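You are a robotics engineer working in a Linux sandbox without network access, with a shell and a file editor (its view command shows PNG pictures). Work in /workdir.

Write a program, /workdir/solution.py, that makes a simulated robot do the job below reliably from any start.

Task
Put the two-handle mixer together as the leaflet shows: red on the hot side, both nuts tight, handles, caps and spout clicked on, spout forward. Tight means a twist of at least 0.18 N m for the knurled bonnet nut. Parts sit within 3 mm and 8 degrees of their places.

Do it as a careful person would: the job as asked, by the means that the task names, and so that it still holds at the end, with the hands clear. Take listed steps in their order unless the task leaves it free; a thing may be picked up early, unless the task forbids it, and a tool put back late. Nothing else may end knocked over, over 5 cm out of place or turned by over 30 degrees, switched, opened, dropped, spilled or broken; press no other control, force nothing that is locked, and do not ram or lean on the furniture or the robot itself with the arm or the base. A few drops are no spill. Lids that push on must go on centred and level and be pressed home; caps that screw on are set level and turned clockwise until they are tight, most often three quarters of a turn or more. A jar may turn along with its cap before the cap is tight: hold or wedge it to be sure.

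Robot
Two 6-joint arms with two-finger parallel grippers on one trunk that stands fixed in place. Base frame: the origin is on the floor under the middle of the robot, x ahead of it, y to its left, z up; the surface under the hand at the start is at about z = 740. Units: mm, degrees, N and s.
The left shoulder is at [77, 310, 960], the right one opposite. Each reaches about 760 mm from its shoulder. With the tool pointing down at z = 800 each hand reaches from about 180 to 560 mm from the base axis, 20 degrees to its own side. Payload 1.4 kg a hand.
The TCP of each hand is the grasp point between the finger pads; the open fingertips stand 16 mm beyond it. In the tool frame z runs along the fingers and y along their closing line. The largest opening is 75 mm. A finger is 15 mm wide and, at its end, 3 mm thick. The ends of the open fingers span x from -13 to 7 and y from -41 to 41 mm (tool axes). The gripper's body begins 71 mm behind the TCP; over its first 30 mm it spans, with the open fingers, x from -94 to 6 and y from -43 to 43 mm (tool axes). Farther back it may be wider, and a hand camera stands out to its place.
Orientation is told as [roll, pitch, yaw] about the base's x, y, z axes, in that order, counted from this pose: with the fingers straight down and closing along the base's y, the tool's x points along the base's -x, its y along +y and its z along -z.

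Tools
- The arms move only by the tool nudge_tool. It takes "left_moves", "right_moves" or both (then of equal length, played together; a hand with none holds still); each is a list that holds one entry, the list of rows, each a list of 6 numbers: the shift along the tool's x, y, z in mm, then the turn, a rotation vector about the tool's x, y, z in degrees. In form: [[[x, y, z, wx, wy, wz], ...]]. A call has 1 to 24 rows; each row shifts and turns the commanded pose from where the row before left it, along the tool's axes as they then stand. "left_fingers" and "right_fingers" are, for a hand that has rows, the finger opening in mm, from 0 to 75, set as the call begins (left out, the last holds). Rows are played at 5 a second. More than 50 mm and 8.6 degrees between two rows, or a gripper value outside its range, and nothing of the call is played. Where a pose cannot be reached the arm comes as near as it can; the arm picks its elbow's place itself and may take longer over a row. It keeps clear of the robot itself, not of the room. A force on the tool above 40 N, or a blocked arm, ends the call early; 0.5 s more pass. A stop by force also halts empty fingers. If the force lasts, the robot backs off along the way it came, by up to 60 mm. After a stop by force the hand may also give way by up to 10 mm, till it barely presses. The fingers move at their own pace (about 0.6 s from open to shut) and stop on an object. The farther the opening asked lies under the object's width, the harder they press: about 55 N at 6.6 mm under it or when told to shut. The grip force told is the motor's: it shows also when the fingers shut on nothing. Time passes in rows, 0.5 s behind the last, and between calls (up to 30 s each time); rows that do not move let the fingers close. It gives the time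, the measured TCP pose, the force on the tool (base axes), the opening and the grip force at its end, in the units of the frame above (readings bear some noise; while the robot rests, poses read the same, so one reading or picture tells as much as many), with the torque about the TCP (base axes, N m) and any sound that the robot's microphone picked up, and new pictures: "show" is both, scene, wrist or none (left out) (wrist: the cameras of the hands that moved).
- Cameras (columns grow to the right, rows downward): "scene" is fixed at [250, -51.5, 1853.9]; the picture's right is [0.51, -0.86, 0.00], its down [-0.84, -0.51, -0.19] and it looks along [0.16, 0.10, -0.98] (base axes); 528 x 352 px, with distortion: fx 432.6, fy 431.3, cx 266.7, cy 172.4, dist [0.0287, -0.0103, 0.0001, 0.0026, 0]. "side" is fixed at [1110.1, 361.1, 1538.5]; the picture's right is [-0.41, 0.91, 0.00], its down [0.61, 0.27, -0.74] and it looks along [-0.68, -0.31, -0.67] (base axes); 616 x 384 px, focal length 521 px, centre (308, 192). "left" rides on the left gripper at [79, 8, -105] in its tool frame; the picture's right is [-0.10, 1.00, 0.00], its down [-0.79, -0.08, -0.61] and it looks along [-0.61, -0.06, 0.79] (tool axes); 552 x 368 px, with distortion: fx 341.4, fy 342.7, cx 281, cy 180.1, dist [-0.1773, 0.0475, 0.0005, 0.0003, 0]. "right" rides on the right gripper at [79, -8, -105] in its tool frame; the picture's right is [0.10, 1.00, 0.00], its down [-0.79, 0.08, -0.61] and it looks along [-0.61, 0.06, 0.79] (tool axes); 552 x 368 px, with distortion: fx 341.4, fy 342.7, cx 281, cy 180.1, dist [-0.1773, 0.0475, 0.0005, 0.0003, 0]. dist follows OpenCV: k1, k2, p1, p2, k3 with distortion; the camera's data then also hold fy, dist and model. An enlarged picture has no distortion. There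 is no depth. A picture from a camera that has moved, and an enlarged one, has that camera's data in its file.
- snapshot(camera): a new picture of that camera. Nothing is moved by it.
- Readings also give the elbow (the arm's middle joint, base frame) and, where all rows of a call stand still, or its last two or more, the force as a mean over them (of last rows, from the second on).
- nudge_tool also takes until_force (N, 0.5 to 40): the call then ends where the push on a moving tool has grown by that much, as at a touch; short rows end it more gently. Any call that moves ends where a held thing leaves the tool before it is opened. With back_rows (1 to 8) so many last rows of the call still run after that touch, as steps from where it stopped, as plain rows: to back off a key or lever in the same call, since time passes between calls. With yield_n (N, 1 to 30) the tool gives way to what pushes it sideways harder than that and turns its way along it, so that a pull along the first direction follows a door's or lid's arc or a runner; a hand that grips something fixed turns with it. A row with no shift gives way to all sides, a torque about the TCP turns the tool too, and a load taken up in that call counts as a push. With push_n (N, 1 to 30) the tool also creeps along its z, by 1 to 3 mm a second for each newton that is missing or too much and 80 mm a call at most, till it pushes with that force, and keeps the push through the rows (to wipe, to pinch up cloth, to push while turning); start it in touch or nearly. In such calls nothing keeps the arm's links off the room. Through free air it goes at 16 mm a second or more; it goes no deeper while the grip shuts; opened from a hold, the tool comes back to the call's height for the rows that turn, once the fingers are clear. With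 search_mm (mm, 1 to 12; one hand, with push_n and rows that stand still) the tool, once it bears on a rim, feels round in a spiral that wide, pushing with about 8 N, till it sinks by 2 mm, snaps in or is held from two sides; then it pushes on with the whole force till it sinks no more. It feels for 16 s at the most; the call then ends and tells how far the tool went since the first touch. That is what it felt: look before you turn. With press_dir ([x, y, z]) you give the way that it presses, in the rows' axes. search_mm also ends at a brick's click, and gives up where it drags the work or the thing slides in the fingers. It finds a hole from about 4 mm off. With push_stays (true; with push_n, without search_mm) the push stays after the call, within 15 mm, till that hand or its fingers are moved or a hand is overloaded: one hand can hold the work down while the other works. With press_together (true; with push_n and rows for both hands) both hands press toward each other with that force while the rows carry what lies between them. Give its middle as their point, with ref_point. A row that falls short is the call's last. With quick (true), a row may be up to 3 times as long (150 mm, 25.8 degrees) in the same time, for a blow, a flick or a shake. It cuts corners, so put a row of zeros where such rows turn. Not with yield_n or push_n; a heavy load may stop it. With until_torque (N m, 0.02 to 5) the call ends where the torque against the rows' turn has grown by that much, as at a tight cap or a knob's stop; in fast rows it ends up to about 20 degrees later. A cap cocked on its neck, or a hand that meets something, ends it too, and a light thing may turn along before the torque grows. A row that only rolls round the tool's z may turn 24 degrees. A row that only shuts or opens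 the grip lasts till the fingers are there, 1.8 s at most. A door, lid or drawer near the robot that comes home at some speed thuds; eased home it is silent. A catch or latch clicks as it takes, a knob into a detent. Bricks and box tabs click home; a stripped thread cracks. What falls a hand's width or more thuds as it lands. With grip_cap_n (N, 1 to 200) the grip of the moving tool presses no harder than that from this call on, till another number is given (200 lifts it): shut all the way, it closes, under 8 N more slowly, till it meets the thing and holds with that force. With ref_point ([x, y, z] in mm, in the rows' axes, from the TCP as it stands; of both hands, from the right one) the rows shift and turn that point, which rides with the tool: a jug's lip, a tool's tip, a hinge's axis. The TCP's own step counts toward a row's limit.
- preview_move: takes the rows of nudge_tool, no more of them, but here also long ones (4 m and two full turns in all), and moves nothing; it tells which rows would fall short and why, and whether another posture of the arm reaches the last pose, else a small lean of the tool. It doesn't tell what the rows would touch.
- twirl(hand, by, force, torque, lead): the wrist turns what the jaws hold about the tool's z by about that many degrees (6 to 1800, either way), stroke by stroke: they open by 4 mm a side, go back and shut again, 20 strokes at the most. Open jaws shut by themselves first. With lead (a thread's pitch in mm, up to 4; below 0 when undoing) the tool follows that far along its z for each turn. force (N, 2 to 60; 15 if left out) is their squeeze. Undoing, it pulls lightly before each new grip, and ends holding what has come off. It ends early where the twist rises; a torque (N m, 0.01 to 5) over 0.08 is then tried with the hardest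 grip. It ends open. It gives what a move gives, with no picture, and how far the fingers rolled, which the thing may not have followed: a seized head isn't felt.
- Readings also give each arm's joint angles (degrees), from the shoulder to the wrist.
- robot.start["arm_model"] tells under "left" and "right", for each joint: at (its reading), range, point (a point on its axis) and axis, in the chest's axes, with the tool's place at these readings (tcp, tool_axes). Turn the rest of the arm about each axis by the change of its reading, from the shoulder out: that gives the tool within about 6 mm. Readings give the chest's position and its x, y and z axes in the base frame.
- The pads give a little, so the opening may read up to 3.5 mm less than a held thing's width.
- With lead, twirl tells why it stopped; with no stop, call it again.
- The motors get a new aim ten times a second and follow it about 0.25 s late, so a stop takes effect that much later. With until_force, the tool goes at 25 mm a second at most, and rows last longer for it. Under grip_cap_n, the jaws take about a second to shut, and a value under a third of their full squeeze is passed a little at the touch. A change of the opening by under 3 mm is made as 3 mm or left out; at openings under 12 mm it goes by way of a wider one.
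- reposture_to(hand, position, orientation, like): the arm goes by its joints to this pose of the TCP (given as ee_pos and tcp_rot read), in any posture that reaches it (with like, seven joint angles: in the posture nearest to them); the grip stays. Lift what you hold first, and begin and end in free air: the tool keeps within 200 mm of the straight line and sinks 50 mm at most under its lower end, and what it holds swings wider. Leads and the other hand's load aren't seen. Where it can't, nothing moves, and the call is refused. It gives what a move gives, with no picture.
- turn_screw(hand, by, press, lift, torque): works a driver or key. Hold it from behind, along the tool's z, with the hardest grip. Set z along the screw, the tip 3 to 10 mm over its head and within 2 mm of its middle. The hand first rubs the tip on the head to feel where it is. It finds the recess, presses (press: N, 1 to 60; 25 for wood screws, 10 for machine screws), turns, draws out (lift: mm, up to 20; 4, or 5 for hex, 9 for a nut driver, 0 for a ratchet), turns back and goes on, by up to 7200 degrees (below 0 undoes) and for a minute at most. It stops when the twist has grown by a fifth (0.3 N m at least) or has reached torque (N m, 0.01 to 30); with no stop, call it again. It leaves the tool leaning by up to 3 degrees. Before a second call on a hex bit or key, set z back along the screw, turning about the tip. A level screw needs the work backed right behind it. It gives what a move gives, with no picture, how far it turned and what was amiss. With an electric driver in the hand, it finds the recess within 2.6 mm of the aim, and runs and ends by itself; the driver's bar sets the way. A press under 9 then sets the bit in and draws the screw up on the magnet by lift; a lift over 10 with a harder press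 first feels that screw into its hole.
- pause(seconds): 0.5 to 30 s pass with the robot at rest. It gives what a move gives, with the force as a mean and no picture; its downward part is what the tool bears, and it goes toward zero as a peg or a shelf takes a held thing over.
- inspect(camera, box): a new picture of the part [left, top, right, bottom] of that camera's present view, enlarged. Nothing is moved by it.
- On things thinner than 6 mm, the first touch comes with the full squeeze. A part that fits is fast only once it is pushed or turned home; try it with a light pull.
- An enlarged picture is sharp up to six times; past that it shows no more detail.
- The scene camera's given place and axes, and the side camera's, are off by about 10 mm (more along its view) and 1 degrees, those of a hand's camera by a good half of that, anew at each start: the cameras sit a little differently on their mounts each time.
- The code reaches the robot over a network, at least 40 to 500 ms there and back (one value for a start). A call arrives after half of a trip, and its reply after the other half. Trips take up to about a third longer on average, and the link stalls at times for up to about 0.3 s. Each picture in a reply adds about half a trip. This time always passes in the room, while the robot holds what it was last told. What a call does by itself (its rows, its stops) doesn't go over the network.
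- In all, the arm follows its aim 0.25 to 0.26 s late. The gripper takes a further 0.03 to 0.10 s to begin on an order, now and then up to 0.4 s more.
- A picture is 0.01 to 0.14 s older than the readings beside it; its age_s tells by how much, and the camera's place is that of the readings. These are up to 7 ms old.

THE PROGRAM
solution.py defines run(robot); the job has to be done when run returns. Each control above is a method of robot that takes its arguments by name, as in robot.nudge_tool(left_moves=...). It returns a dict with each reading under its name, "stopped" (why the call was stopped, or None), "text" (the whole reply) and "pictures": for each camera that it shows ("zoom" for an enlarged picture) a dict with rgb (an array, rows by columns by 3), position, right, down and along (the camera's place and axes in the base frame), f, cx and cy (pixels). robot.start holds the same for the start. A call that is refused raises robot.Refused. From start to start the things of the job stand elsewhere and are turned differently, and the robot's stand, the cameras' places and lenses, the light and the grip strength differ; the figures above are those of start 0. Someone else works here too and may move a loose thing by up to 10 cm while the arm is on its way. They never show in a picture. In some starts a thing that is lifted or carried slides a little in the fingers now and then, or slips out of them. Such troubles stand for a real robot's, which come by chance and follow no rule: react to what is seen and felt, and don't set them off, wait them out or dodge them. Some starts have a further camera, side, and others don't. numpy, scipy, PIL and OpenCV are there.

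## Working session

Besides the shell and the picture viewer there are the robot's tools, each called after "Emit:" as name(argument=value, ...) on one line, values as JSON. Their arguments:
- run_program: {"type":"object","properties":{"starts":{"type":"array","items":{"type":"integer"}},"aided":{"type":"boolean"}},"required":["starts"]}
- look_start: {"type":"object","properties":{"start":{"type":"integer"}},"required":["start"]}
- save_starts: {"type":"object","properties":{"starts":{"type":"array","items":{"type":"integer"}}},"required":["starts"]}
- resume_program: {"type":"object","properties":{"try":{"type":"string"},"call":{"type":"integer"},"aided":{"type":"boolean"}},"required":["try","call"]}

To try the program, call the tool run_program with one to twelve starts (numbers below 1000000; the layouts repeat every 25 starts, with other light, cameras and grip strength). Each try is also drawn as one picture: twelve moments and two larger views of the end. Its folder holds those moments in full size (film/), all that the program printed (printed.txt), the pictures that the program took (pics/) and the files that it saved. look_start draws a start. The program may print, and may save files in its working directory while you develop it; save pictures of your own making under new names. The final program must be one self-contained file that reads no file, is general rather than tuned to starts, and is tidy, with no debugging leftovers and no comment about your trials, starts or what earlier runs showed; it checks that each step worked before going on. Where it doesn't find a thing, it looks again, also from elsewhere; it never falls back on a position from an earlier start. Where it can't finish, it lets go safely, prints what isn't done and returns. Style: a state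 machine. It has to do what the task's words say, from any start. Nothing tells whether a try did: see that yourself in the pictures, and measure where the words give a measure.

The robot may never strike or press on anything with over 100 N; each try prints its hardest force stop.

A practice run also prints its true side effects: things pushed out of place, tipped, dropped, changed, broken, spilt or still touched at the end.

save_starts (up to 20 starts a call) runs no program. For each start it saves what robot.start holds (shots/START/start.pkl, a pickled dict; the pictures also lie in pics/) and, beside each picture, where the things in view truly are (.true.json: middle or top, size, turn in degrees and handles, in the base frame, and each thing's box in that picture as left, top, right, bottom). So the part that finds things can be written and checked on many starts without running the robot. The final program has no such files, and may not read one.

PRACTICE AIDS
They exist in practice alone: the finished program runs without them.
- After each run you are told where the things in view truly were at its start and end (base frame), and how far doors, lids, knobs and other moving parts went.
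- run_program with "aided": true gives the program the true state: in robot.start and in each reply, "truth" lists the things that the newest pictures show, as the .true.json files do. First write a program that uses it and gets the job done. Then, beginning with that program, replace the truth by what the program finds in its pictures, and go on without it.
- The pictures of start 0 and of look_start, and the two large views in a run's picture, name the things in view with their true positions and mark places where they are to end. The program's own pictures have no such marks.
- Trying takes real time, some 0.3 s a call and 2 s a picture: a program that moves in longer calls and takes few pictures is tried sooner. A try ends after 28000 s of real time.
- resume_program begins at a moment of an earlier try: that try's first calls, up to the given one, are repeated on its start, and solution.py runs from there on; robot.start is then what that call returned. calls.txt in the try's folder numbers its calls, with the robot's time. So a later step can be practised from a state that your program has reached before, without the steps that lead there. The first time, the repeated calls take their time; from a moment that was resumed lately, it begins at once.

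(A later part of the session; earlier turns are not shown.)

```bash
cd /workdir; ls; ls src dev tmp runs; wc -l src/*.py dev/*.py; cat src/a_geometry.py src/b_shapes.py
```

```text
dev
pics
runs
shots
solution.py
src
start0
tmp
dev:
armfit.py
armfit2.py
b.sh
ba.py
base.py
cal0.py
dims.py
e1.py
e2.py
e3.py
e4.py
e5.py
e6.py
e7.py
e8.py
e9.py
find0.py
fingfit.py
kin.py
mk.sh
shape.py
spoutfit.py
stiff.py
tail.py
vis0.py
x1.py

runs:
003_start0
004_start0
005_start0
005_start12
006_start0
007_start0
008_start0
009_start0
010_start0
011_start0
012_start0
012_start1
012_start3
013_start0
014_start0

src:
a_geometry.py
b_shapes.py
c_vision.py
d_belief.py
e_arm.py
f_bench.py

tmp:
a.png
b.png
ba0.pkl
body.pkl
gauge.npy
kin0.py
m0.png
m1.png
mm.py
mont.py
mz.py
t.py
tab.py
  156 src/a_geometry.py
  213 src/b_shapes.py
  140 src/c_vision.py
  113 src/d_belief.py
  134 src/e_arm.py
  159 src/f_bench.py
   29 dev/armfit.py
   29 dev/armfit2.py
   61 dev/ba.py
   50 dev/base.py
   28 dev/cal0.py
  112 dev/dims.py
   19 dev/e1.py
   24 dev/e2.py
   32 dev/e3.py
   14 dev/e4.py
   14 dev/e5.py
   16 dev/e6.py
   25 dev/e7.py
   21 dev/e8.py
   35 dev/e9.py
   71 dev/find0.py
   42 dev/fingfit.py
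   41 dev/kin.py
   47 dev/shape.py
   44 dev/spoutfit.py
   12 dev/stiff.py
   88 dev/tail.py
   23 dev/vis0.py
   18 dev/x1.py
 1810 total
"""Puts the two-handle mixer together in the order of its leaflet.

The arms are soft and their readings are degrees off, so the work goes by sight: edge models of
the parts are fitted to the pictures, and one Kalman filter holds the arms' errors, the cameras'
mounts and the places of all things. The body is first drawn near and turned to face the robot,
where both hands can work on it from above. Units: mm, degrees, N, N m.
"""
import math
from dataclasses import dataclass

import cv2
import numpy as np
from scipy.spatial import ConvexHull
from scipy.spatial.transform import Rotation

TABLE = 740.0
SIDES = {"left": 1, "right": -1}


# ---------------------------------------------------------------- geometry

DOWN = np.diag([-1.0, 1.0, -1.0])
UP = np.array([0.0, 0.0, 1.0])


def rot(vector):
    x, y, z = np.radians(vector)
    angle = math.sqrt(x * x + y * y + z * z) + 1e-12
    K = np.array([[0, -z, y], [z, 0, -x], [-y, x, 0]]) / angle
    return np.eye(3) + math.sin(angle) * K + (1 - math.cos(angle)) * K @ K


def rotvec(R):
    return np.degrees(Rotation.from_matrix(R).as_rotvec())


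def pose(R, place):
    T = np.eye(4)
    T[:3, :3], T[:3, 3] = R, place
    return T


def shift(x=0.0, y=0.0, z=0.0):
    return pose(np.eye(3), (x, y, z))


def flat(x, y, z, yaw=0.0):
    return pose(rot((0, 0, yaw)), (x, y, z))


def twist(v):
    return pose(rot(v[3:]), v[:3])


def untwist(T):
    return np.r_[T[:3, 3], rotvec(T[:3, :3])]


def inverse(T):
    return pose(T[:3, :3].T, -T[:3, :3].T @ T[:3, 3])


def apply(T, points):
    return np.asarray(points, float) @ T[:3, :3].T + T[:3, 3]


def length(v):
    return np.linalg.norm(v, axis=-1)


def unit(v):
    return v / np.maximum(length(v)[..., None], 1e-9)


def wrap(angle):
    return (angle + 180) % 360 - 180


def bearing(v):
    return math.degrees(math.atan2(v[1], v[0]))


def tilt(T):
    return math.degrees(math.acos(np.clip(T[2, 2], -1, 1)))


def aim(yaw, lean):
    """A hand's orientation: fingers down, tipped forward by lean, and turned to face yaw."""
    return rot((0, 0, yaw)) @ rot((0, -lean, 0)) @ DOWN


def between(A, B, step, turn):
    """The poses on the straight way from A to B, without A."""
    move = untwist(inverse(A) @ B)
    count = math.ceil(max(length(move[:3]) / step, length(move[3:]) / turn, 1e-6))
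    return [A @ twist(move * (i + 1) / count) for i in range(count)]


class Linkage:
    """One arm's joints as its motors read them."""

    REST = np.array([0, 0, 90, 90, 90, 0.0])
    LOW = np.array([-148, -88, 2, -88, 2, -118.0])
    HIGH = np.array([173, 118, 175, 88, 178, 118.0])
    STIFFNESS = np.radians([80, 80, 80, 10, 10, 10])
    MASSES = np.array([1.4, 1.0, 0.45, 0.4, 0.7])

    def __init__(self, side, height):
        self.side = side
        self.foot = np.array([60, 300 * side, height])
        self.pivots = self.foot + [[0, 0, 0], [20, 0, 0], [20, 0, 264], [265, 0, 324], [265, 0, 250], [265, 0, 250]]
        self.axes = np.array([[0, 0, -side], [0, 1, 0], [0, 1, 0], [0, 1, 0], [side, 0, 0], [0, 0, side]], float)
        self.tool = pose(DOWN, self.foot + [221, 0, 83.7])

    def forward(self, joints):
        """The tool's pose, and each joint's pivot and axis."""
        T, pivots, axes = np.eye(4), [], []
        for pivot, axis, angle in zip(self.pivots, self.axes, joints - self.REST):
            pivots.append(apply(T, pivot))
            axes.append(T[:3, :3] @ axis)
            R = rot(axis * angle)
            T = T @ pose(R, pivot - R @ pivot)
        return T @ self.tool, np.array(pivots), np.array(axes)

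    def solve(self, T):
        """The joints for a pose, and by how much (mm or degrees) they stay inside their limits."""
        R = T[:3, :3]
        wrist = T[:3, 3] - 166.3 * R[:, 2] - 44 * R[:, 0] - self.foot
        swing = bearing(wrist)
        local = rot((0, 0, -swing)) @ R
        sway = math.degrees(math.asin(np.clip(local[1, 2], -1, 1)))
        lean = math.degrees(math.atan2(local[0, 2], -local[2, 2]))
        out = math.hypot(*wrist[:2]) - 20 - 74 * math.sin(math.radians(lean))
        up = wrist[2] + 74 * math.cos(math.radians(lean))
        upper, fore = 264.0, math.hypot(245, 60)
        spare = upper + fore - math.hypot(out, up)
        span = np.clip(math.hypot(out, up), 20, upper + fore - 1e-6)
        elbow = math.degrees(math.acos((span**2 - upper**2 - fore**2) / (2 * upper * fore))) + bearing((245, 60))
        shoulder = 90 - bearing((out, up)) - math.degrees(math.acos((upper**2 + span**2 - fore**2) / (2 * upper * span)))
        roll = bearing(((rot((0, -lean, 0)) @ rot((sway, 0, 0))).T @ local @ DOWN)[:, 0])
        joints = np.array([-self.side * swing, shoulder, elbow, 180 - lean - shoulder - elbow,
                           90 + self.side * sway, self.side * roll])
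        return joints, min(spare, (joints - self.LOW).min(), (self.HIGH - joints).min())

    def weight(self, joints):
        """The torque that the arm's own weight puts on each joint."""
        T, pivots, axes = self.forward(joints)
        middles = np.array([pivots[1:3].mean(0), pivots[2:4].mean(0), pivots[3], pivots[4], apply(T, (-40, 0, -100))])
        moments = np.cross(middles - pivots[:, None], -9.81e-3 * self.MASSES[:, None] * UP)
        return (np.einsum("jkc,jc->jk", moments, axes) * np.triu(np.ones((6, 5)), -1)).sum(1)

    def jacobian(self, joints, point):
        """Joint torques for each unit of force at a point and of torque."""
        _, pivots, axes = self.forward(joints)
        return np.c_[np.cross(axes, point - pivots) / 1000, axes]


# ---------------------------------------------------------------- shapes


def box(low, high):
    return np.array([(x, y, z) for x in (low[0], high[0]) for y in (low[1], high[1]) for z in (low[2], high[2])], float)


def circle(radius, z=0.0, at=(0, 0), count=16):
    angles = np.linspace(0, 2 * np.pi, count, endpoint=False)
    return np.c_[at[0] + radius * np.cos(angles), at[1] + radius * np.sin(angles), np.full(count, z)]


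def rounded(x, y, radii, z):
    """The outline of a rectangle of half sizes x and y with round corners."""
    points = []
    for k, ((sx, sy), r) in enumerate(zip(((1, 1), (-1, 1), (-1, -1), (1, -1)), radii)):
        for angle in np.radians(np.linspace(0, 90, 7) + 90 * k):
            points.append((sx * (x - r) + r * math.cos(angle), sy * (y - r) + r * math.sin(angle), z))
    return points + points[:1]


class Shape:
    """A thing's edges, round sides and solids, in its own frame."""

    def __init__(self):
        self.edges = np.zeros((0, 7))    # point, direction, trust
        self.sides = np.zeros((0, 8))    # point on the axis, axis, radius, slope
        self.solids = []                 # bounding planes, and the profile of a turned solid
        self.skin = np.zeros((0, 3))

    def line(self, points, step=2.0, trust=1.0):
        points = np.array(points, float)
        for a, b in zip(points[:-1], points[1:]):
            count = math.ceil(length(b - a) / step - 1e-6)
            u = (np.arange(count)[:, None] + 0.5) / max(count, 1)
            self.edges = np.r_[self.edges, np.c_[a + u * (b - a), np.tile([*unit(b - a), trust], (count, 1))]]
        return self

    def ring(self, radius, z, at=(0, 0), trust=1.0, frame=np.eye(4)):
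        count = int(np.clip(radius * 4, 20, 56))
        points, along = circle(radius, z, at, count), np.cross(UP, circle(1, count=count))
        self.edges = np.r_[self.edges, np.c_[apply(frame, points), along @ frame[:3, :3].T, np.full(count, trust)]]
        return self

    def tube(self, a, b, first, last, step=2.0):
        a, b = np.array(a, float), np.array(b, float)
        count = math.ceil(length(b - a) / step)
        u = (np.arange(count)[:, None] + 0.5) / count
        self.sides = np.r_[self.sides, np.c_[a + u * (b - a), np.tile(unit(b - a), (count, 1)),
                                             first + u * (last - first), np.full(count, (last - first) / length(b - a))]]
        return self

    def hull(self, points, profile=None):
        self.solids.append((np.unique(ConvexHull(points).equations.round(4), axis=0), profile))
        if profile is None:
            self.skin = np.r_[self.skin, points]
        return self

    def turned(self, profile, bore=(0, 0), at=(0, 0), shown=True):
        """A solid of (radius, z) pairs from the bottom up; bore is its hole's radius and floor."""
        profile = np.array(profile, float)
        for (r0, z0), (r1, z1) in zip(profile[:-1], profile[1:]):
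            if shown and z1 - z0 > 2.4:
                self.tube((*at, z0), (*at, z1), r0, r1, 1.5 if z1 - z0 < 30 else 3)
        for radius, z in profile:
            self.skin = np.r_[self.skin, circle(radius, z, at, 10)]
        r = profile[:, 0].max()
        return self.hull(box((at[0] - r, at[1] - r, profile[0, 1]), (at[0] + r, at[1] + r, profile[-1, 1])),
                         (np.array(at), profile, bore))

    @property
    def ball(self):
        middle = (self.skin.min(0) + self.skin.max(0)) / 2
        return middle, length(self.skin - middle).max()

    def contour(self, eye):
        """Edge points, their directions and trust, with the round sides' outlines as seen from eye."""
        centre, axis, radius, slope = self.sides[:, :3], self.sides[:, 3:6], self.sides[:, 6:7], self.sides[:, 7:]
        height = ((eye - centre) * axis).sum(1, keepdims=True)
        toward = eye - centre - height * axis
        cos = np.clip((radius + slope * height) / (length(toward)[:, None] + 1e-9), -1, 1)
        toward = unit(toward)
        lines = [self.edges]
        for sign in (1, -1):
            out = cos * toward + sign * np.sqrt(1 - cos * cos) * np.cross(axis, toward)
            lines.append(np.c_[centre + radius * out, unit(axis + slope * out), np.abs(cos) < 0.98])
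        lines = np.concatenate(lines)
        return lines[:, :3], lines[:, 3:6], lines[:, 6]

    def hides(self, points, eye, inset=0.35):
        """Which points the solids, shrunk by inset, cover from eye."""
        rays, hidden = eye - points, np.zeros(len(points), bool)
        for planes, profile in self.solids:
            rate = rays @ planes[:, :3].T
            rate[np.abs(rate) < 1e-9] = 1e-9
            cross = -(points @ planes[:, :3].T + planes[:, 3] + inset) / rate
            enter, leave = np.where(rate < 0, cross, 0).max(1).clip(0), np.where(rate > 0, cross, 1).min(1)
            hit = np.nonzero((enter < leave) & ~hidden)[0]
            if profile is not None and len(hit):
                at, outer, (bore, floor) = profile
                steps = enter[hit, None] + (leave - enter)[hit, None] * np.linspace(0, 1, 40) ** 1.5
                way = points[hit, None] + rays[hit, None] * steps[..., None]
                r, z = length(way[..., :2] - at), way[..., 2]
                wall = np.minimum(*(np.interp(z + d, outer[:, 1], outer[:, 0]) for d in (-inset, inset)))
                hit = hit[((r < wall - inset) & ((r > bore + inset) | (z < floor - inset) | (bore == 0))).any(1)]
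            hidden[hit] = True
        return hidden

    def distance(self, points):
        """How far each point lies outside the solids (never more than it truly does)."""
        least = np.full(len(points), np.inf)
        for planes, profile in self.solids:
            if profile is None:
                gap = (points @ planes[:, :3].T + planes[:, 3]).max(1)
            else:
                at, outer, _ = profile
                beside = length(points[:, :2] - at)[:, None] - np.maximum(outer[:-1, 0], outer[1:, 0])
                beyond = np.maximum(points[:, 2:] - outer[1:, 1], outer[:-1, 1] - points[:, 2:])
                gap = (np.hypot(beside.clip(0), beyond.clip(0)) + np.maximum(beside, beyond).clip(None, 0)).min(1)
            least = np.minimum(least, gap)
        return least


WELLS = {"hot": (-76, 0), "cold": (76, 0)}
GUIDE = (0, 25)
TRAY_FLOOR = 3.7
SOCKETS = {"green": {"hot cartridge": (0, 75), "rod": (70, 75)},
           "teal": {"cold cartridge": (-5, 75), "spout": (65, 75)}}


def body_shape():
    shape = Shape().hull(box((-124.5, -54.5, 0), (124.5, 54.5, 35.5)))
    shape.line(rounded(124.8, 54.6, [0] * 4, 35.3), 8, 0.15)
    shape.line(rounded(105, 29.9, (12, 29.9, 29.9, 12), 49.5), 5, 0.15)
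    shape.hull(np.array(rounded(105, 29.5, (12, 29, 29, 12), 38)[::3] + rounded(105, 29.5, (12, 29, 29, 12), 49.5)[::3]))
    for at in WELLS.values():
        x0, x1 = at[0] - 20.1, at[0] + 20.1
        shape.line([(x0, -50.4, 37.6), (x1, -50.4, 37.6), (x1, -35.1, 37.6), (x0, -35.1, 37.6), (x0, -50.4, 37.6)], 4)
        shape.line([(x0, -55.9, 12.9), (x1, -55.9, 12.9), (x1, -55.9, 27.4), (x0, -55.9, 27.4), (x0, -55.9, 12.9)], 5, 0.5)
        shape.turned([(11.8, 51), (11.8, 72), (12.2, 73), (12.2, 85)], (9, 55), at)
        shape.ring(8.5, 84, at).ring(11.3, 86, at).ring(11.8, 51, at, 0.3)
    shape.turned([(14.9, 51), (14.9, 75.5)], (9.5, 55)).ring(9.06, 75.5).ring(14, 76.5).ring(14.9, 51, trust=0.3)
    return shape.turned([(5, 51), (5, 74)], (3, 55), GUIDE).ring(5, 74, GUIDE)


def tray_shape(colour):
    shape = Shape().hull(box((-108, -118, 0), (108, 118, TRAY_FLOOR - 0.5)))
    shape.line(rounded(110, 120, [10] * 4, 0.5), 8, 0.3).line(rounded(109, 119, [9] * 4, 9), 8, 0.3)
    for sign in (-1, 1):
        shape.hull(box((-109, sign * 116, 0), (109, sign * 119.5, 9.5)))
        shape.hull(box((sign * 106, -119, 0), (sign * 109.5, 119, 9.5)))
    for name, at in SOCKETS[colour].items():
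        radius, top = {"rod": (5.5, 28), "spout": (12.3, 26)}.get(name, (11.5, 11))
        shape.turned([(radius, TRAY_FLOOR), (radius, top)], (radius - 2.5, TRAY_FLOOR), at, shown=False)
    return shape


def spout_shape():
    shape = Shape().turned([(8.7, 0), (8.7, 23.5), (15, 23.5), (15, 30.7), (11, 33), (8.3, 33), (8.3, 68.3)])
    shape.ring(15, 23.5).ring(15, 30.7)
    frames = [shift(y=-35.7, z=68.3) @ twist((0, 0, 0, angle, 0, 0)) @ shift(y=35.7) for angle in np.linspace(0, 168, 13)]
    for a, b in zip(frames[:-1], frames[1:]):
        shape.tube(a[:3, 3], b[:3, 3], 8.3, 8.3, 4)
    for a, b in zip(frames[:-2:2], frames[2::2]):
        shape.hull(np.r_[apply(a, circle(8, count=8)), apply(b, circle(8, count=8))])
    end = frames[-1]
    shape.tube(apply(end, (0, 0, -1)), apply(end, (0, 0, 12.5)), 10.2, 10.2).ring(10.2, -1, frame=end).ring(10.2, 12.5, frame=end)
    return shape.hull(apply(end, np.r_[circle(10.2, -1, count=10), circle(10.2, 12.5, count=10)]))


def finger_shape(gap):
    shape = Shape()
    for sign in (-1, 1):
        def finger(*points):
            return [(x, sign * (gap / 2 + y), z) for x, y, z in points]
        shape.line(finger((6, 3, 15), (6, 7.6, -11.2), (6, 22.2, -46.4)), 3)
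        shape.line(finger((6, 2.4, 16), (6, 0, 16)), 0.6)
        shape.line(finger((5, 0, 16), (-5.7, 0, 16), (-23.8, 0.3, -5), (-50, 2.3, -33)), 2.5)
        shape.hull(np.array(finger((6, 0, 16), (6, 2.8, 16), (-5.7, 0, 16), (-5.7, 2, 16), (6, 0, -11), (6, 7.6, -11), (-29, 1, -11))))
        shape.hull(np.array(finger((6, 0, -11), (6, 7.6, -11), (-29, 1, -11), (6, 2, -75), (6, 28, -75), (6, 28, -58),
                                   (-80, 4, -75), (-75, 4, -58))))
    return shape.hull(box((-94, -43, -101), (6, 43, -68)))


def hand_skin(gap, side):
    """Points all over a hand and its camera."""
    points = []
    for z in (16, 12, 8, 3, -3, -11, -22, -34, -46, -58, -72):
        thick, back = np.interp(-z, (-16, 11, 58), (3, 7.6, 28)), np.interp(-z, (-16, 5, 58), (-5.7, -23.8, -75))
        for u in np.linspace(0, 1, 5):
            points += [(6 + u * (back - 6), sign * (gap / 2 + y), z) for sign in (-1, 1) for y in (0, thick + u * (3 - thick))]
    points += [(x, y, z) for x in np.linspace(-94, 6, 6) for y in np.linspace(-48, 48, 7) for z in (-71, -100)]
    points += [(x, 8 * side + y, z) for x in (25, 45, 65, 80, 100) for y in (-15, 0, 15) for z in (-95, -112, -130)]
    return np.array(points)


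SHAPES = {
    "seat": Shape().turned([(8.1, 0), (8.1, 9.3), (7.5, 10)], (3.2, 0)).ring(7.7, 9.7).ring(7.7, 0.4).ring(3.2, 10, trust=0.3),
    "cartridge": Shape().turned([(8.3, 0), (8.3, 21.8), (11.3, 21.8), (11.3, 26.4), (5.7, 26.4), (5.7, 44.1), (3.9, 44.1), (3.9, 61.3)])
    .ring(11.3, 21.8).ring(11.3, 26.2).ring(5.7, 26.4).ring(3.9, 44.1).ring(3.3, 62),
    "nut": Shape().turned([(16.2, 0), (16.2, 16.3), (15.8, 17)], (6.5, 0)).ring(15.8, 17).ring(6.5, 17).ring(16.2, 0, trust=0.3),
    "bell": Shape().turned([(25, 0), (21.2, 45.4), (18.3, 49)], (6.6, 0)).ring(18.3, 49).ring(6.6, 49).ring(21.2, 45.4, trust=0.3)
    .ring(25, 0, trust=0.3),
    "handle": Shape().turned([(8, 0), (8, 8), (21.7, 8), (21.7, 17.4), (20.5, 17.4), (20.5, 24.2), (21.7, 24.2), (21.7, 30), (21.4, 31)],
                             (8.4, 23.4)).ring(21.4, 31).ring(9.5, 31).ring(8.4, 23.4).ring(20.5, 17.4).ring(21.7, 24.2, trust=0.3)
    .ring(21.7, 8, trust=0.3),
    "cap": Shape().turned([(8.2, 0), (8.2, 7), (11, 7), (11, 14.5), (9.5, 16)]).ring(11, 7).ring(11, 14.5).ring(9.5, 16, trust=0.3)
    .ring(8.2, 0.5, trust=0.3),
    "spout": spout_shape(),
    "rod": Shape().turned([(2.36, 0), (2.36, 85.3), (6.5, 85.3), (6.5, 98.4), (5, 100)]).ring(6.5, 85.3).ring(6.5, 98.4).ring(5, 100),
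}
```

```bash
cd /workdir; cat src/c_vision.py src/d_belief.py
```

```text
# ---------------------------------------------------------------- fitting shapes to pictures


def sample(image, pixels):
    pixels = pixels.astype(np.float32)
    return cv2.remap(image, pixels[..., 0], pixels[..., 1], cv2.INTER_LINEAR)


class Picture:
    def __init__(self, data, camera):
        self.camera = camera
        self.image = cv2.GaussianBlur(np.asarray(data["rgb"], np.float32), (0, 0), 0.7)
        self.size = np.array(self.image.shape[1::-1])
        self.focal = np.array([data["f"], data.get("fy", data["f"])])
        self.centre = np.array([data["cx"], data["cy"]])
        self.lens = np.array(data.get("dist", np.zeros(5)), float)
        self.grains = {}

    def project(self, points):
        """The pixels of points given in the camera's frame."""
        ray = points[..., :2] / np.maximum(points[..., 2:], 1.0)
        ray = ray / np.maximum(1, length(ray)[..., None] / 1.5)
        x, y = ray[..., 0], ray[..., 1]
        r2, (k1, k2, p1, p2, _) = x * x + y * y, self.lens
        scale = 1 + k1 * r2 + k2 * r2 * r2
        bent = np.stack([x * scale + 2 * p1 * x * y + p2 * (r2 + 2 * x * x),
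                         y * scale + p1 * (r2 + 2 * y * y) + 2 * p2 * x * y], -1)
        return bent * self.focal + self.centre

    def shows(self, points, border=3):
        pixels = self.project(points)
        return (points[..., 2] > 20) & (pixels > border).all(-1) & (pixels < self.size - 1 - border).all(-1)

    def grain(self, blur):
        """The way the edges run at each pixel, as cosine and sine of twice their angle."""
        if not self.grains:
            gx, gy = (cv2.Sobel(self.image, cv2.CV_32F, *order, scale=1 / 8) for order in ((1, 0), (0, 1)))
            xx, yy, xy = (gx * gx).sum(2), (gy * gy).sum(2), (gx * gy).sum(2)
            peak = cv2.dilate(xx + yy, np.ones((3, 3))) + 25
            self.grains[0] = np.dstack([(xx - yy) / peak, 2 * xy / peak])
        if blur not in self.grains:
            self.grains[blur] = cv2.GaussianBlur(self.grains[0], (0, 0), blur) * math.hypot(1, blur)
        return self.grains[blur]


class Outline:
    """What a picture should show of a shape at pose T (in the camera's frame), behind the blockers."""

    def __init__(self, picture, shape, T, blockers):
        eye = inverse(T)[:3, 3]
        points, along, trust = shape.contour(eye)
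        seen = picture.shows(apply(T, points)) & (trust > 0)
        seen[seen] = ~shape.hides(points[seen], eye)
        for other, place in blockers:
            back = inverse(place)
            seen[seen] = ~other.hides(apply(back @ T, points[seen]), back[:3, 3], -0.4)
        self.points, self.trust = points[seen], trust[seen]
        spots = apply(T, self.points)
        self.pixels = picture.project(spots)
        way = unit(picture.project(apply(T, self.points + 0.1 * along[seen])) - self.pixels)
        self.normals = np.c_[-way[:, 1], way[:, 0]]
        self.grain = np.c_[self.normals[:, 0] ** 2 - self.normals[:, 1] ** 2, 2 * self.normals.prod(1)]
        motions = np.concatenate([np.tile(np.eye(3), (len(spots), 1, 1)), np.radians(np.cross(np.eye(3), self.points[:, None]))], 1)
        self.flow = (picture.project(spots[:, None] + 0.01 * motions @ T[:3, :3].T) - self.pixels[:, None]) * 100
        self.enough = len(spots) >= 14

    def agreement(self, picture):
        return float((sample(picture.grain(0), self.pixels[None])[0] * self.grain).sum(1).mean()) if self.enough else 0.0


@dataclass
class Fit:
    T: np.ndarray          # the thing in the camera's frame
    weight: np.ndarray     # how firmly the edges fix each small motion of it
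    pull: np.ndarray       # which way they would still draw it
    score: float


def refine(picture, shape, T, expected, firmness, blockers):
    """Draws a pose onto the nearest edges, held by the expected pose."""
    for reach in (3, 2, 2):
        outline = Outline(picture, shape, T, blockers)
        if not outline.enough:
            return Fit(T, np.zeros((6, 6)), np.zeros(6), 0.0)
        steps = np.arange(-reach - 1, reach + 1.1, 0.5)
        colours = sample(picture.image, outline.pixels[:, None] + outline.normals[:, None] * steps[:, None])
        change = length(colours[:, 2:] - colours[:, :-2])
        before, here, after = change[:, :-2], change[:, 1:-1], change[:, 2:]
        offsets = steps[2:-2] + 0.25 * (before - after) / np.minimum(before - 2 * here + after, -1e-3)
        strength = ((here >= before) & (here > after)) * here**3 / (here**2 + 64) / (here.max(1, keepdims=True) + 1e-3)
        A = np.einsum("nkc,nc->nk", outline.flow, outline.normals)
        move, rows, home = np.zeros(6), np.arange(len(A)), untwist(inverse(T) @ expected)
        for width in (0.6 * reach, 0.4 * reach, 0.3 * reach, 0.5):
            weights = strength / (1 + ((offsets - (A @ move)[:, None]) / width) ** 2) ** 2
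            best = weights.argmax(1)
            weights = weights[rows, best] * outline.trust
            weight, pull = A.T @ (A * weights[:, None]), A.T @ (weights * offsets[rows, best])
            move = np.linalg.solve(weight + firmness, pull + firmness @ home)
        T = T @ twist(move)
    return Fit(T, weight, pull - weight @ move, Outline(picture, shape, T, blockers).agreement(picture))


def locate(picture, shape, expected, spread, blockers=(), count=1200):
    """The pose that best explains the picture's edges, searched within the covariance spread."""
    outline = Outline(picture, shape, expected, blockers)
    if not outline.enough:
        return Fit(expected, np.zeros((6, 6)), np.zeros(6), 0.0)
    rng, firmness = np.random.default_rng(0), np.linalg.inv(spread)
    some = rng.permutation(len(outline.points))[:220]
    points, grain = outline.points[some].astype(np.float32), outline.grain[some].astype(np.float32)
    root = np.linalg.cholesky(spread)
    flow = np.swapaxes(outline.flow[some], 1, 2).reshape(-1, 6) @ root
    values, axes = np.linalg.eigh(flow.T @ flow / len(some))
    pixels, root = np.sqrt(np.maximum(values, 1e-9)), root @ axes
    guesses, span = np.r_[np.zeros((1, 6)), rng.normal(size=(count, 6)) * 1.2], pixels.max() / 4
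    while True:
        moves = guesses @ root.T
        turns = expected[:3, :3] @ Rotation.from_rotvec(np.radians(moves[:, 3:])).as_matrix()
        spots = points @ np.swapaxes(turns, 1, 2).astype(np.float32) + apply(expected, moves[:, :3])[:, None].astype(np.float32)
        blur = max(b for b in (0, 1, 2, 3, 4, 6) if b <= span * 0.8)
        scores = (sample(picture.grain(blur), picture.project(spots)) * grain).sum(2).mean(1) - 0.004 * (guesses**2).sum(1)
        best = []
        for i in np.argsort(-scores)[:300]:
            if len(best) < 24 and (not best or length((guesses[best] - guesses[i]) * pixels).min() > max(span * 0.7, 1.5)):
                best.append(i)
        guesses = guesses[best]
        if span < 1:
            break
        parents = guesses[(rng.random(count) ** 2 * len(best)).astype(int)]
        guesses = np.r_[guesses, parents + rng.normal(size=(count, 6)) * np.minimum(span / pixels, 0.6)]
        span *= 0.6

    def worth(fit):
        off = untwist(inverse(expected) @ fit.T)
        return fit.score - 0.004 * off @ firmness @ off

    starts = [expected] + [expected @ twist(root @ guess) for guess in guesses[:3]]
    return max((refine(picture, shape, T, expected, firmness, blockers) for T in starts), key=worth)


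# ---------------------------------------------------------------- what is known, and how well


class Belief:
    """A Kalman filter over the small errors of all frames."""

    FLOOR = np.diag([0.08, 0.08, 0.08, 0.08, 0.08, 0.08]) ** 2    # what no single picture can beat

    def __init__(self):
        self.mean, self.cov = np.zeros(0), np.zeros((0, 0))

    def add(self, sigmas):
        slots = np.arange(len(sigmas)) + len(self.mean)
        self.mean, self.cov = np.r_[self.mean, np.zeros(len(sigmas))], np.pad(self.cov, (0, len(sigmas)))
        self.loosen(slots, sigmas)
        return slots

    def loosen(self, slots, sigmas):
        self.cov[slots, slots] += np.square(sigmas)

    def fade(self, slots, keep, sigmas):
        """Lets errors be partly forgotten and drawn anew."""
        self.mean[slots] *= keep
        self.cov[slots] *= np.reshape(keep, (-1, 1))
        self.cov[:, slots] *= keep
        self.loosen(slots, np.sqrt(1 - np.square(keep)) * sigmas)

    def relation(self, a, b, state=None):
        """Frame b as seen from frame a (None: the room), and how that changes with the state."""
        state = self.mean if state is None else state
        A, B = np.eye(4) if a is None else a.at(state), b.at(state)
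        T = inverse(A) @ B
        slope = np.zeros((6, len(state)))
        of_a, of_b = set() if a is None else a.depends(), b.depends()
        for slot in of_a ^ of_b:
            nudged = state.copy()
            nudged[slot] += 0.01
            D = inverse(T) @ (inverse(a.at(nudged)) @ B if slot in of_a else inverse(A) @ b.at(nudged))
            slope[:, slot] = np.r_[D[:3, 3], np.degrees([D[2, 1] - D[1, 2], D[0, 2] - D[2, 0], D[1, 0] - D[0, 1]]) / 2] * 100
        return T, slope

    def spread(self, a, b):
        T, slope = self.relation(a, b)
        return T, slope @ self.cov @ slope.T + self.FLOOR

    def surprise(self, a, b, fit):
        """The squared distance, in standard deviations, of a fit from what was believed."""
        T, spread = self.spread(a, b)
        pull = fit.pull - fit.weight @ untwist(inverse(fit.T) @ T)
        move = np.linalg.solve(fit.weight + np.linalg.inv(spread), pull)
        return float(move @ np.linalg.solve(spread, move))

    def update(self, a, b, fit):
        soften = np.linalg.inv(np.eye(6) + fit.weight @ self.FLOOR)
        weight, pull, state = soften @ fit.weight, soften @ fit.pull, self.mean
        for _ in range(4):
            T, slope = self.relation(a, b, state)
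            off = untwist(inverse(fit.T) @ T) - slope @ (state - self.mean)
            gain = self.cov @ slope.T @ np.linalg.inv(np.eye(6) + weight @ slope @ self.cov @ slope.T)
            last, state = state, self.mean + gain @ (pull - weight @ off)
            if np.abs(state - last).max() < 0.5:
                break
        self.mean = state
        self.cov = self.cov - gain @ weight @ slope @ self.cov
        self.cov = (self.cov + self.cov.T) / 2


class Frame:
    """A pose that rides on a parent frame (None: the room), with six errors in the belief."""

    def __init__(self, belief, parent, base, sigmas):
        self.belief, self.parent, self.base = belief, parent, base
        self.slots = belief.add(sigmas)

    def at(self, state):
        local = self.base @ twist(state[self.slots])
        return local if self.parent is None else self.parent.at(state) @ local

    def depends(self):
        return set(self.slots) | (set() if self.parent is None else self.parent.depends())

    @property
    def T(self):
        return self.at(self.belief.mean)

    @property
    def local(self):
        return self.base @ twist(self.belief.mean[self.slots])

    def put(self, parent, base, sigmas):
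        """Forgets the old pose."""
        self.parent, self.base = parent, base
        self.belief.fade(self.slots, np.zeros(6), sigmas)

    def loosen(self, sigmas):
        self.belief.loosen(self.slots, sigmas)

    def hand_over(self, parent, sigmas):
        """Makes the frame ride on another parent from where it is now."""
        belief = self.belief
        self.base, slope = belief.relation(parent, self)
        change = np.eye(len(belief.mean))
        change[self.slots] = slope
        self.parent, belief.mean[self.slots], belief.cov = parent, 0, change @ belief.cov @ change.T
        self.loosen(sigmas)


class Thing(Frame):
    def __init__(self, belief, name, shape, base, sigmas):
        super().__init__(belief, None, base, sigmas)
        self.name, self.shape = name, shape
```

```bash
cd /workdir; cat src/e_arm.py src/f_bench.py
```

```text
# ---------------------------------------------------------------- the robot


class Link:
    """Calls the robot and keeps its latest readings."""

    def __init__(self, robot):
        self.robot, self.readings, self.arms, self.heard = robot, dict(robot.start), [], ""

    def __call__(self, tool, **arguments):
        reply = getattr(self.robot, tool)(**arguments)
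        self.readings.update(reply)
        for arm in self.arms:
            arm.read()
        return reply


def camera_pose(data):
    U, _, V = np.linalg.svd(np.c_[data["right"], data["down"], data["along"]])
    return pose(U @ V, data["position"])


class Arm:
    """An arm that is told true poses; the belief turns them into what its motors must read."""

    SAG = np.array([0, 0.05, 0.18, 0.45, 1.1, 0])         # degrees for each N m
    PLAY = np.array([0.04, 0.06, 0.08, 0.2, 0.2, 0.3])

    def __init__(self, link, belief, name):
        self.link, self.belief, self.name, self.side = link, belief, name, SIDES[name]
        self.linkage = Linkage(self.side, link.readings["chest position"][2])
        self.offsets = belief.add([1, 1, 1, 2, 2, 3])
        self.sag = belief.add([0, 0.04, 0.1, 0.25, 0.4, 0])
        self.stand = belief.add([8, 8, 6])
        self.play = belief.add(self.PLAY)
        self.joints, self.lag = None, np.zeros(6)
        self.read()
        self.command = self.reading
        mount = inverse(self.reading) @ camera_pose(link.readings["pictures"][name])
        self.camera = Frame(belief, self, mount, [5.5, 5.5, 5.5, 0.4, 0.4, 0.4])
        link.arms.append(self)

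    def value(self, key):
        return np.array(self.link.readings[f"{self.name}_{key}"], float)

    def read(self):
        self.reading = pose(Rotation.from_euler("xyz", self.value("tcp_rot"), degrees=True).as_matrix() @ DOWN, self.value("ee_pos"))
        joints = self.linkage.solve(self.reading)[0]
        if self.joints is not None:
            self.belief.fade(self.play, np.exp(-np.abs(joints - self.joints).max() / 25) * np.ones(6), self.PLAY)
        self.joints, self.load = joints, self.linkage.weight(joints)
        self.gap = float(self.value("finger_gap"))

    def bend(self, state, load):
        return state[self.offsets] + state[self.play] + (self.SAG + state[self.sag]) * load

    def at(self, state):
        return shift(*state[self.stand]) @ self.linkage.forward(self.joints + self.bend(state, self.load))[0]

    def depends(self):
        return {*self.offsets, *self.sag[1:5], *self.stand, *self.play}

    @property
    def T(self):
        return self.at(self.belief.mean)

    def joints_for(self, T):
        joints = self.linkage.solve(shift(*-self.belief.mean[self.stand]) @ T)[0]
        return joints - self.bend(self.belief.mean, self.linkage.weight(joints))

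    def room(self, T):
        """By how much a true pose stays within reach."""
        joints, room = self.linkage.solve(shift(*-self.belief.mean[self.stand]) @ T)
        joints = joints - self.belief.mean[self.offsets]
        return min(room, (joints - Linkage.LOW).min(), (Linkage.HIGH - joints).min())

    def facing(self, place):
        return bearing(np.asarray(place)[:2] - self.linkage.foot[:2])

    def command_for(self, T, push=None, point=None):
        """The command under which the hand stays at T while it exerts push (force, torque) at point."""
        joints = self.joints_for(T) + self.lag
        if push is not None:
            joints = joints + self.linkage.jacobian(joints, T[:3, 3] if point is None else point) @ push / Linkage.STIFFNESS
        return self.linkage.forward(joints)[0]

    def drive(self, commands, fingers=None, show=None, **options):
        """Plays commands, one a row. Gives the last reply; its "stopped" tells of any early end."""
        for first in range(0, len(commands), 24):
            chunk = commands[first:first + 24]
            rows = [untwist(inverse(a) @ b).round(4).tolist() for a, b in zip([self.command] + chunk, chunk)]
            arguments = {f"{self.name}_moves": [rows], **options}
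            if fingers is not None:
                arguments[f"{self.name}_fingers"] = float(np.clip(fingers, 0, 75))
            if show and first + 24 >= len(commands):
                arguments["show"] = show
            reply = self.link("nudge_tool", **arguments)
            self.command = chunk[-1]
            if not reply["stopped"] and "out of reach" in reply["text"]:
                reply["stopped"] = "out of reach"
            if reply["stopped"]:
                self.command, self.lag = self.reading, np.zeros(6)
                break
        return reply

    def move(self, *targets, step=25, turn=8, rest=0, push=None, point=None, **options):
        """Goes straight from pose to pose."""
        commands = [self.command]
        for T in targets:
            commands += between(commands[-1], self.command_for(T, push, point), step, turn)
            commands.append(commands[-1])
        return self.drive(commands[1:-1] + [commands[-1]] * rest, **options)

    def stay(self, rows=3, **options):
        return self.drive([self.command] * rows, **options)

    def miss(self, T, point=(0, 0, 0)):
        """How far a point of the hand lies from where the pose T would put it."""
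        return apply(self.T, point) - apply(T, point)

    def learn_lag(self, T, gain=0.7):
        self.lag = np.clip(self.lag + gain * (self.joints_for(T) - self.joints), -2.5, 2.5)

    def settle(self, T, across=0.5, upright=1.0, point=(0, 0, 0), tries=8):
        """Works against the joints' friction till a point of the hand is where the pose T puts it."""
        for _ in range(tries):
            miss = self.miss(T, point)
            if length(miss[:2]) < across and abs(miss[2]) < upright:
                return True
            self.learn_lag(T)
            self.move(T, step=1.5)
        return False


# ---------------------------------------------------------------- the bench: looking and finding ways


class Trouble(Exception):
    """A step that did not work."""


STANDING = np.array([1, 1, 0, 0, 0, 0.0])
LEAFLET = Shape().hull(box((700, -450, TABLE), (900, 450, TABLE + 260)))


class Bench:
    """The arms, the things on the table, and how to look at them and move between them."""

    def __init__(self, robot):
        self.link, self.belief = Link(robot), Belief()
        self.arms = {name: Arm(self.link, self.belief, name) for name in SIDES}
        self.scene = Frame(self.belief, None, camera_pose(robot.start["pictures"]["scene"]), [10, 10, 15, 1, 1, 1])
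        self.things = {}

    def add(self, name, shape, T, sigmas):
        self.things[name] = Thing(self.belief, name, shape, T, sigmas)
        return self.things[name]

    # looking

    def picture(self, arm, reply=None):
        if not reply or arm.name not in reply.get("pictures", {}):
            reply = self.link("snapshot", camera=arm.name)
        return Picture(reply["pictures"][arm.name], arm.camera)

    def close_up(self, arm, points, margin=25):
        """An enlarged picture of what a hand's camera shows round some points of the room."""
        whole = Picture(self.link.robot.start["pictures"][arm.name], arm.camera)
        pixels = whole.project(apply(inverse(arm.camera.T), points))
        size = whole.size * np.clip(((np.ptp(pixels, axis=0) + 2 * margin) / whole.size).max(), 0.2, 0.9)
        corner = np.clip((pixels.min(0) + pixels.max(0) - size) / 2, 0, whole.size - size)
        reply = self.link("inspect", camera=arm.name, box=[int(v) for v in (*corner, *(corner + size))])
        return Picture(reply["pictures"]["zoom"], arm.camera)

    def blockers(self, picture, thing, T):
        """The things that may stand between a picture's camera and a thing."""
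        back, found = inverse(picture.camera.T), []
        middle, radius = thing.shape.ball
        middle = apply(T, middle)
        for other in self.things.values():
            place = back @ other.T
            centre, size = other.shape.ball
            centre = apply(place, centre)
            along = np.clip(centre @ middle / (middle @ middle), 0, 1)
            if other is not thing and length(centre - along * middle) < size + radius:
                found.append((other.shape, place))
        arm = picture.camera.parent
        return found + ([(finger_shape(arm.gap), inverse(picture.camera.local))] if arm else [])

    def see(self, picture, thing, loose=None, least=0.3):
        """Fits a thing to a picture and learns from it. With loose, it may have moved by so much."""
        T, spread = self.belief.spread(picture.camera, thing)
        spread = 1.5 * spread + np.diag(np.square([0.3] * 6 if loose is None else np.maximum(loose, 0.3)))
        fit = locate(picture, thing.shape, T, spread, self.blockers(picture, thing, T))
        if fit.score < least:
            return False
        if self.belief.surprise(picture.camera, thing, fit) > 22:
            if loose is None:
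                return False
            thing.loosen(loose)
        self.belief.update(picture.camera, thing, fit)
        return True

    def see_fingers(self, arm, picture):
        T, spread = self.belief.spread(arm.camera, arm)
        fit = locate(picture, finger_shape(arm.gap), T, spread + np.eye(6) * 0.05)
        if fit.score > 0.45:
            self.belief.update(arm.camera, arm, fit)
        return fit.score > 0.45

    # finding ways

    def clearance(self, arm, poses, gap=None, ignore=(), load=None):
        """For each pose, how near the hand, and what it carries, would come to anything."""
        skin = hand_skin(arm.gap if gap is None else gap, arm.side)
        if load is not None:
            skin = np.r_[skin, apply(load.local, load.shape.skin)]
        points = np.concatenate([apply(T, skin) for T in poses])
        least = np.minimum(points[:, 2] - TABLE + 3, LEAFLET.distance(points))
        for thing in self.things.values():
            if thing not in ignore and thing.parent is not arm:
                local = apply(inverse(thing.T), points)
                middle, radius = thing.shape.ball
                near = length(local - middle) < radius + 30
                if near.any():
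                    least[near] = np.minimum(least[near], thing.shape.distance(local[near]))
        return least.reshape(len(poses), -1).min(1).clip(None, 30)

    def carried(self, arm):
        return next((thing for thing in self.things.values() if thing.parent is arm), None)

    def route(self, arm, goal, gap=None):
        """The corners of a clear way to the goal that stays within reach."""
        start, load, best = arm.T, self.carried(arm), (-np.inf, None)

        def raised(T, height):
            T = shift(z=max(height - T[2, 3], 0)) @ T
            for _ in range(30):
                if arm.room(T) > 8:
                    break
                T = shift(*(5 * unit(arm.linkage.foot[:2] - T[:2, 3]))) @ T
            return T

        ends = self.clearance(arm, [start, goal], gap, load=load)
        low = min(start[2, 3], goal[2, 3])
        for rise in (0, 25, 50, 80, 110, 150, 190, 230):
            corners = [raised(start, low + rise), raised(goal, low + rise), goal] if rise else [goal]
            way = [T for a, b in zip([start] + corners, corners) for T in between(a, b, 10, 6)]
            from_ends = np.array([[length(untwist(inverse(T) @ end)) for end in (start, goal)] for T in way])
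            wanted = np.minimum(18, (ends - 1 + 0.25 * from_ends).min(1))
            reach = min(arm.room(T) for T in way[::2]) - min(4, arm.room(start) - 1)
            worth = min((self.clearance(arm, way, gap, load=load) - wanted).min(), reach)
            if worth > best[0]:
                best = worth, corners
            if worth >= 0:
                break
        if best[0] < -10:
            raise Trouble(f"the {arm.name} hand finds no clear way")
        corners = best[1]
        return [T for before, T in zip([start] + corners, corners) if T is goal or length(untwist(inverse(before) @ T)) > 1]

    def travel(self, arm, goal, fingers=None, **options):
        arm.lag = np.zeros(6)
        reply = arm.move(*self.route(arm, goal, max(arm.gap, fingers or 0)), fingers=fingers, **options)
        if reply["stopped"]:
            raise Trouble(f"the {arm.name} hand was stopped on its way")
        return reply

    def park(self, arm):
        home = pose(aim(20 * arm.side, 0), (240, 450 * arm.side, TABLE + 235))
        if length(arm.T[:3, 3] - home[:3, 3]) > 45:
            self.travel(arm, home, step=40)

    def take_turn(self, arm):
        """Gives the table to one arm."""
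        for other in self.arms.values():
            if other is not arm:
                self.park(other)

    def viewpoint(self, arm, target, yaw, lean, distance):
        """The hand's pose from which its camera sees a point, a little in front of the fingers."""
        R, mount = aim(yaw, lean), arm.camera.local
        return pose(R, target - R @ apply(mount, distance * unit(np.array([0, -0.17, 1]))))

    def view(self, arm, target, choices, fingers=None):
        """Goes to the first free viewpoint of the choices (yaw from the arm's own, lean, distance); gives its picture."""
        for yaw, lean, distance in choices:
            T = self.viewpoint(arm, target, arm.facing(target) + yaw, lean, distance)
            if arm.room(T) > 12 and self.clearance(arm, [T], fingers)[0] > 25:
                return self.picture(arm, self.travel(arm, T, fingers, step=35, rest=2, show="wrist"))
        return None
```

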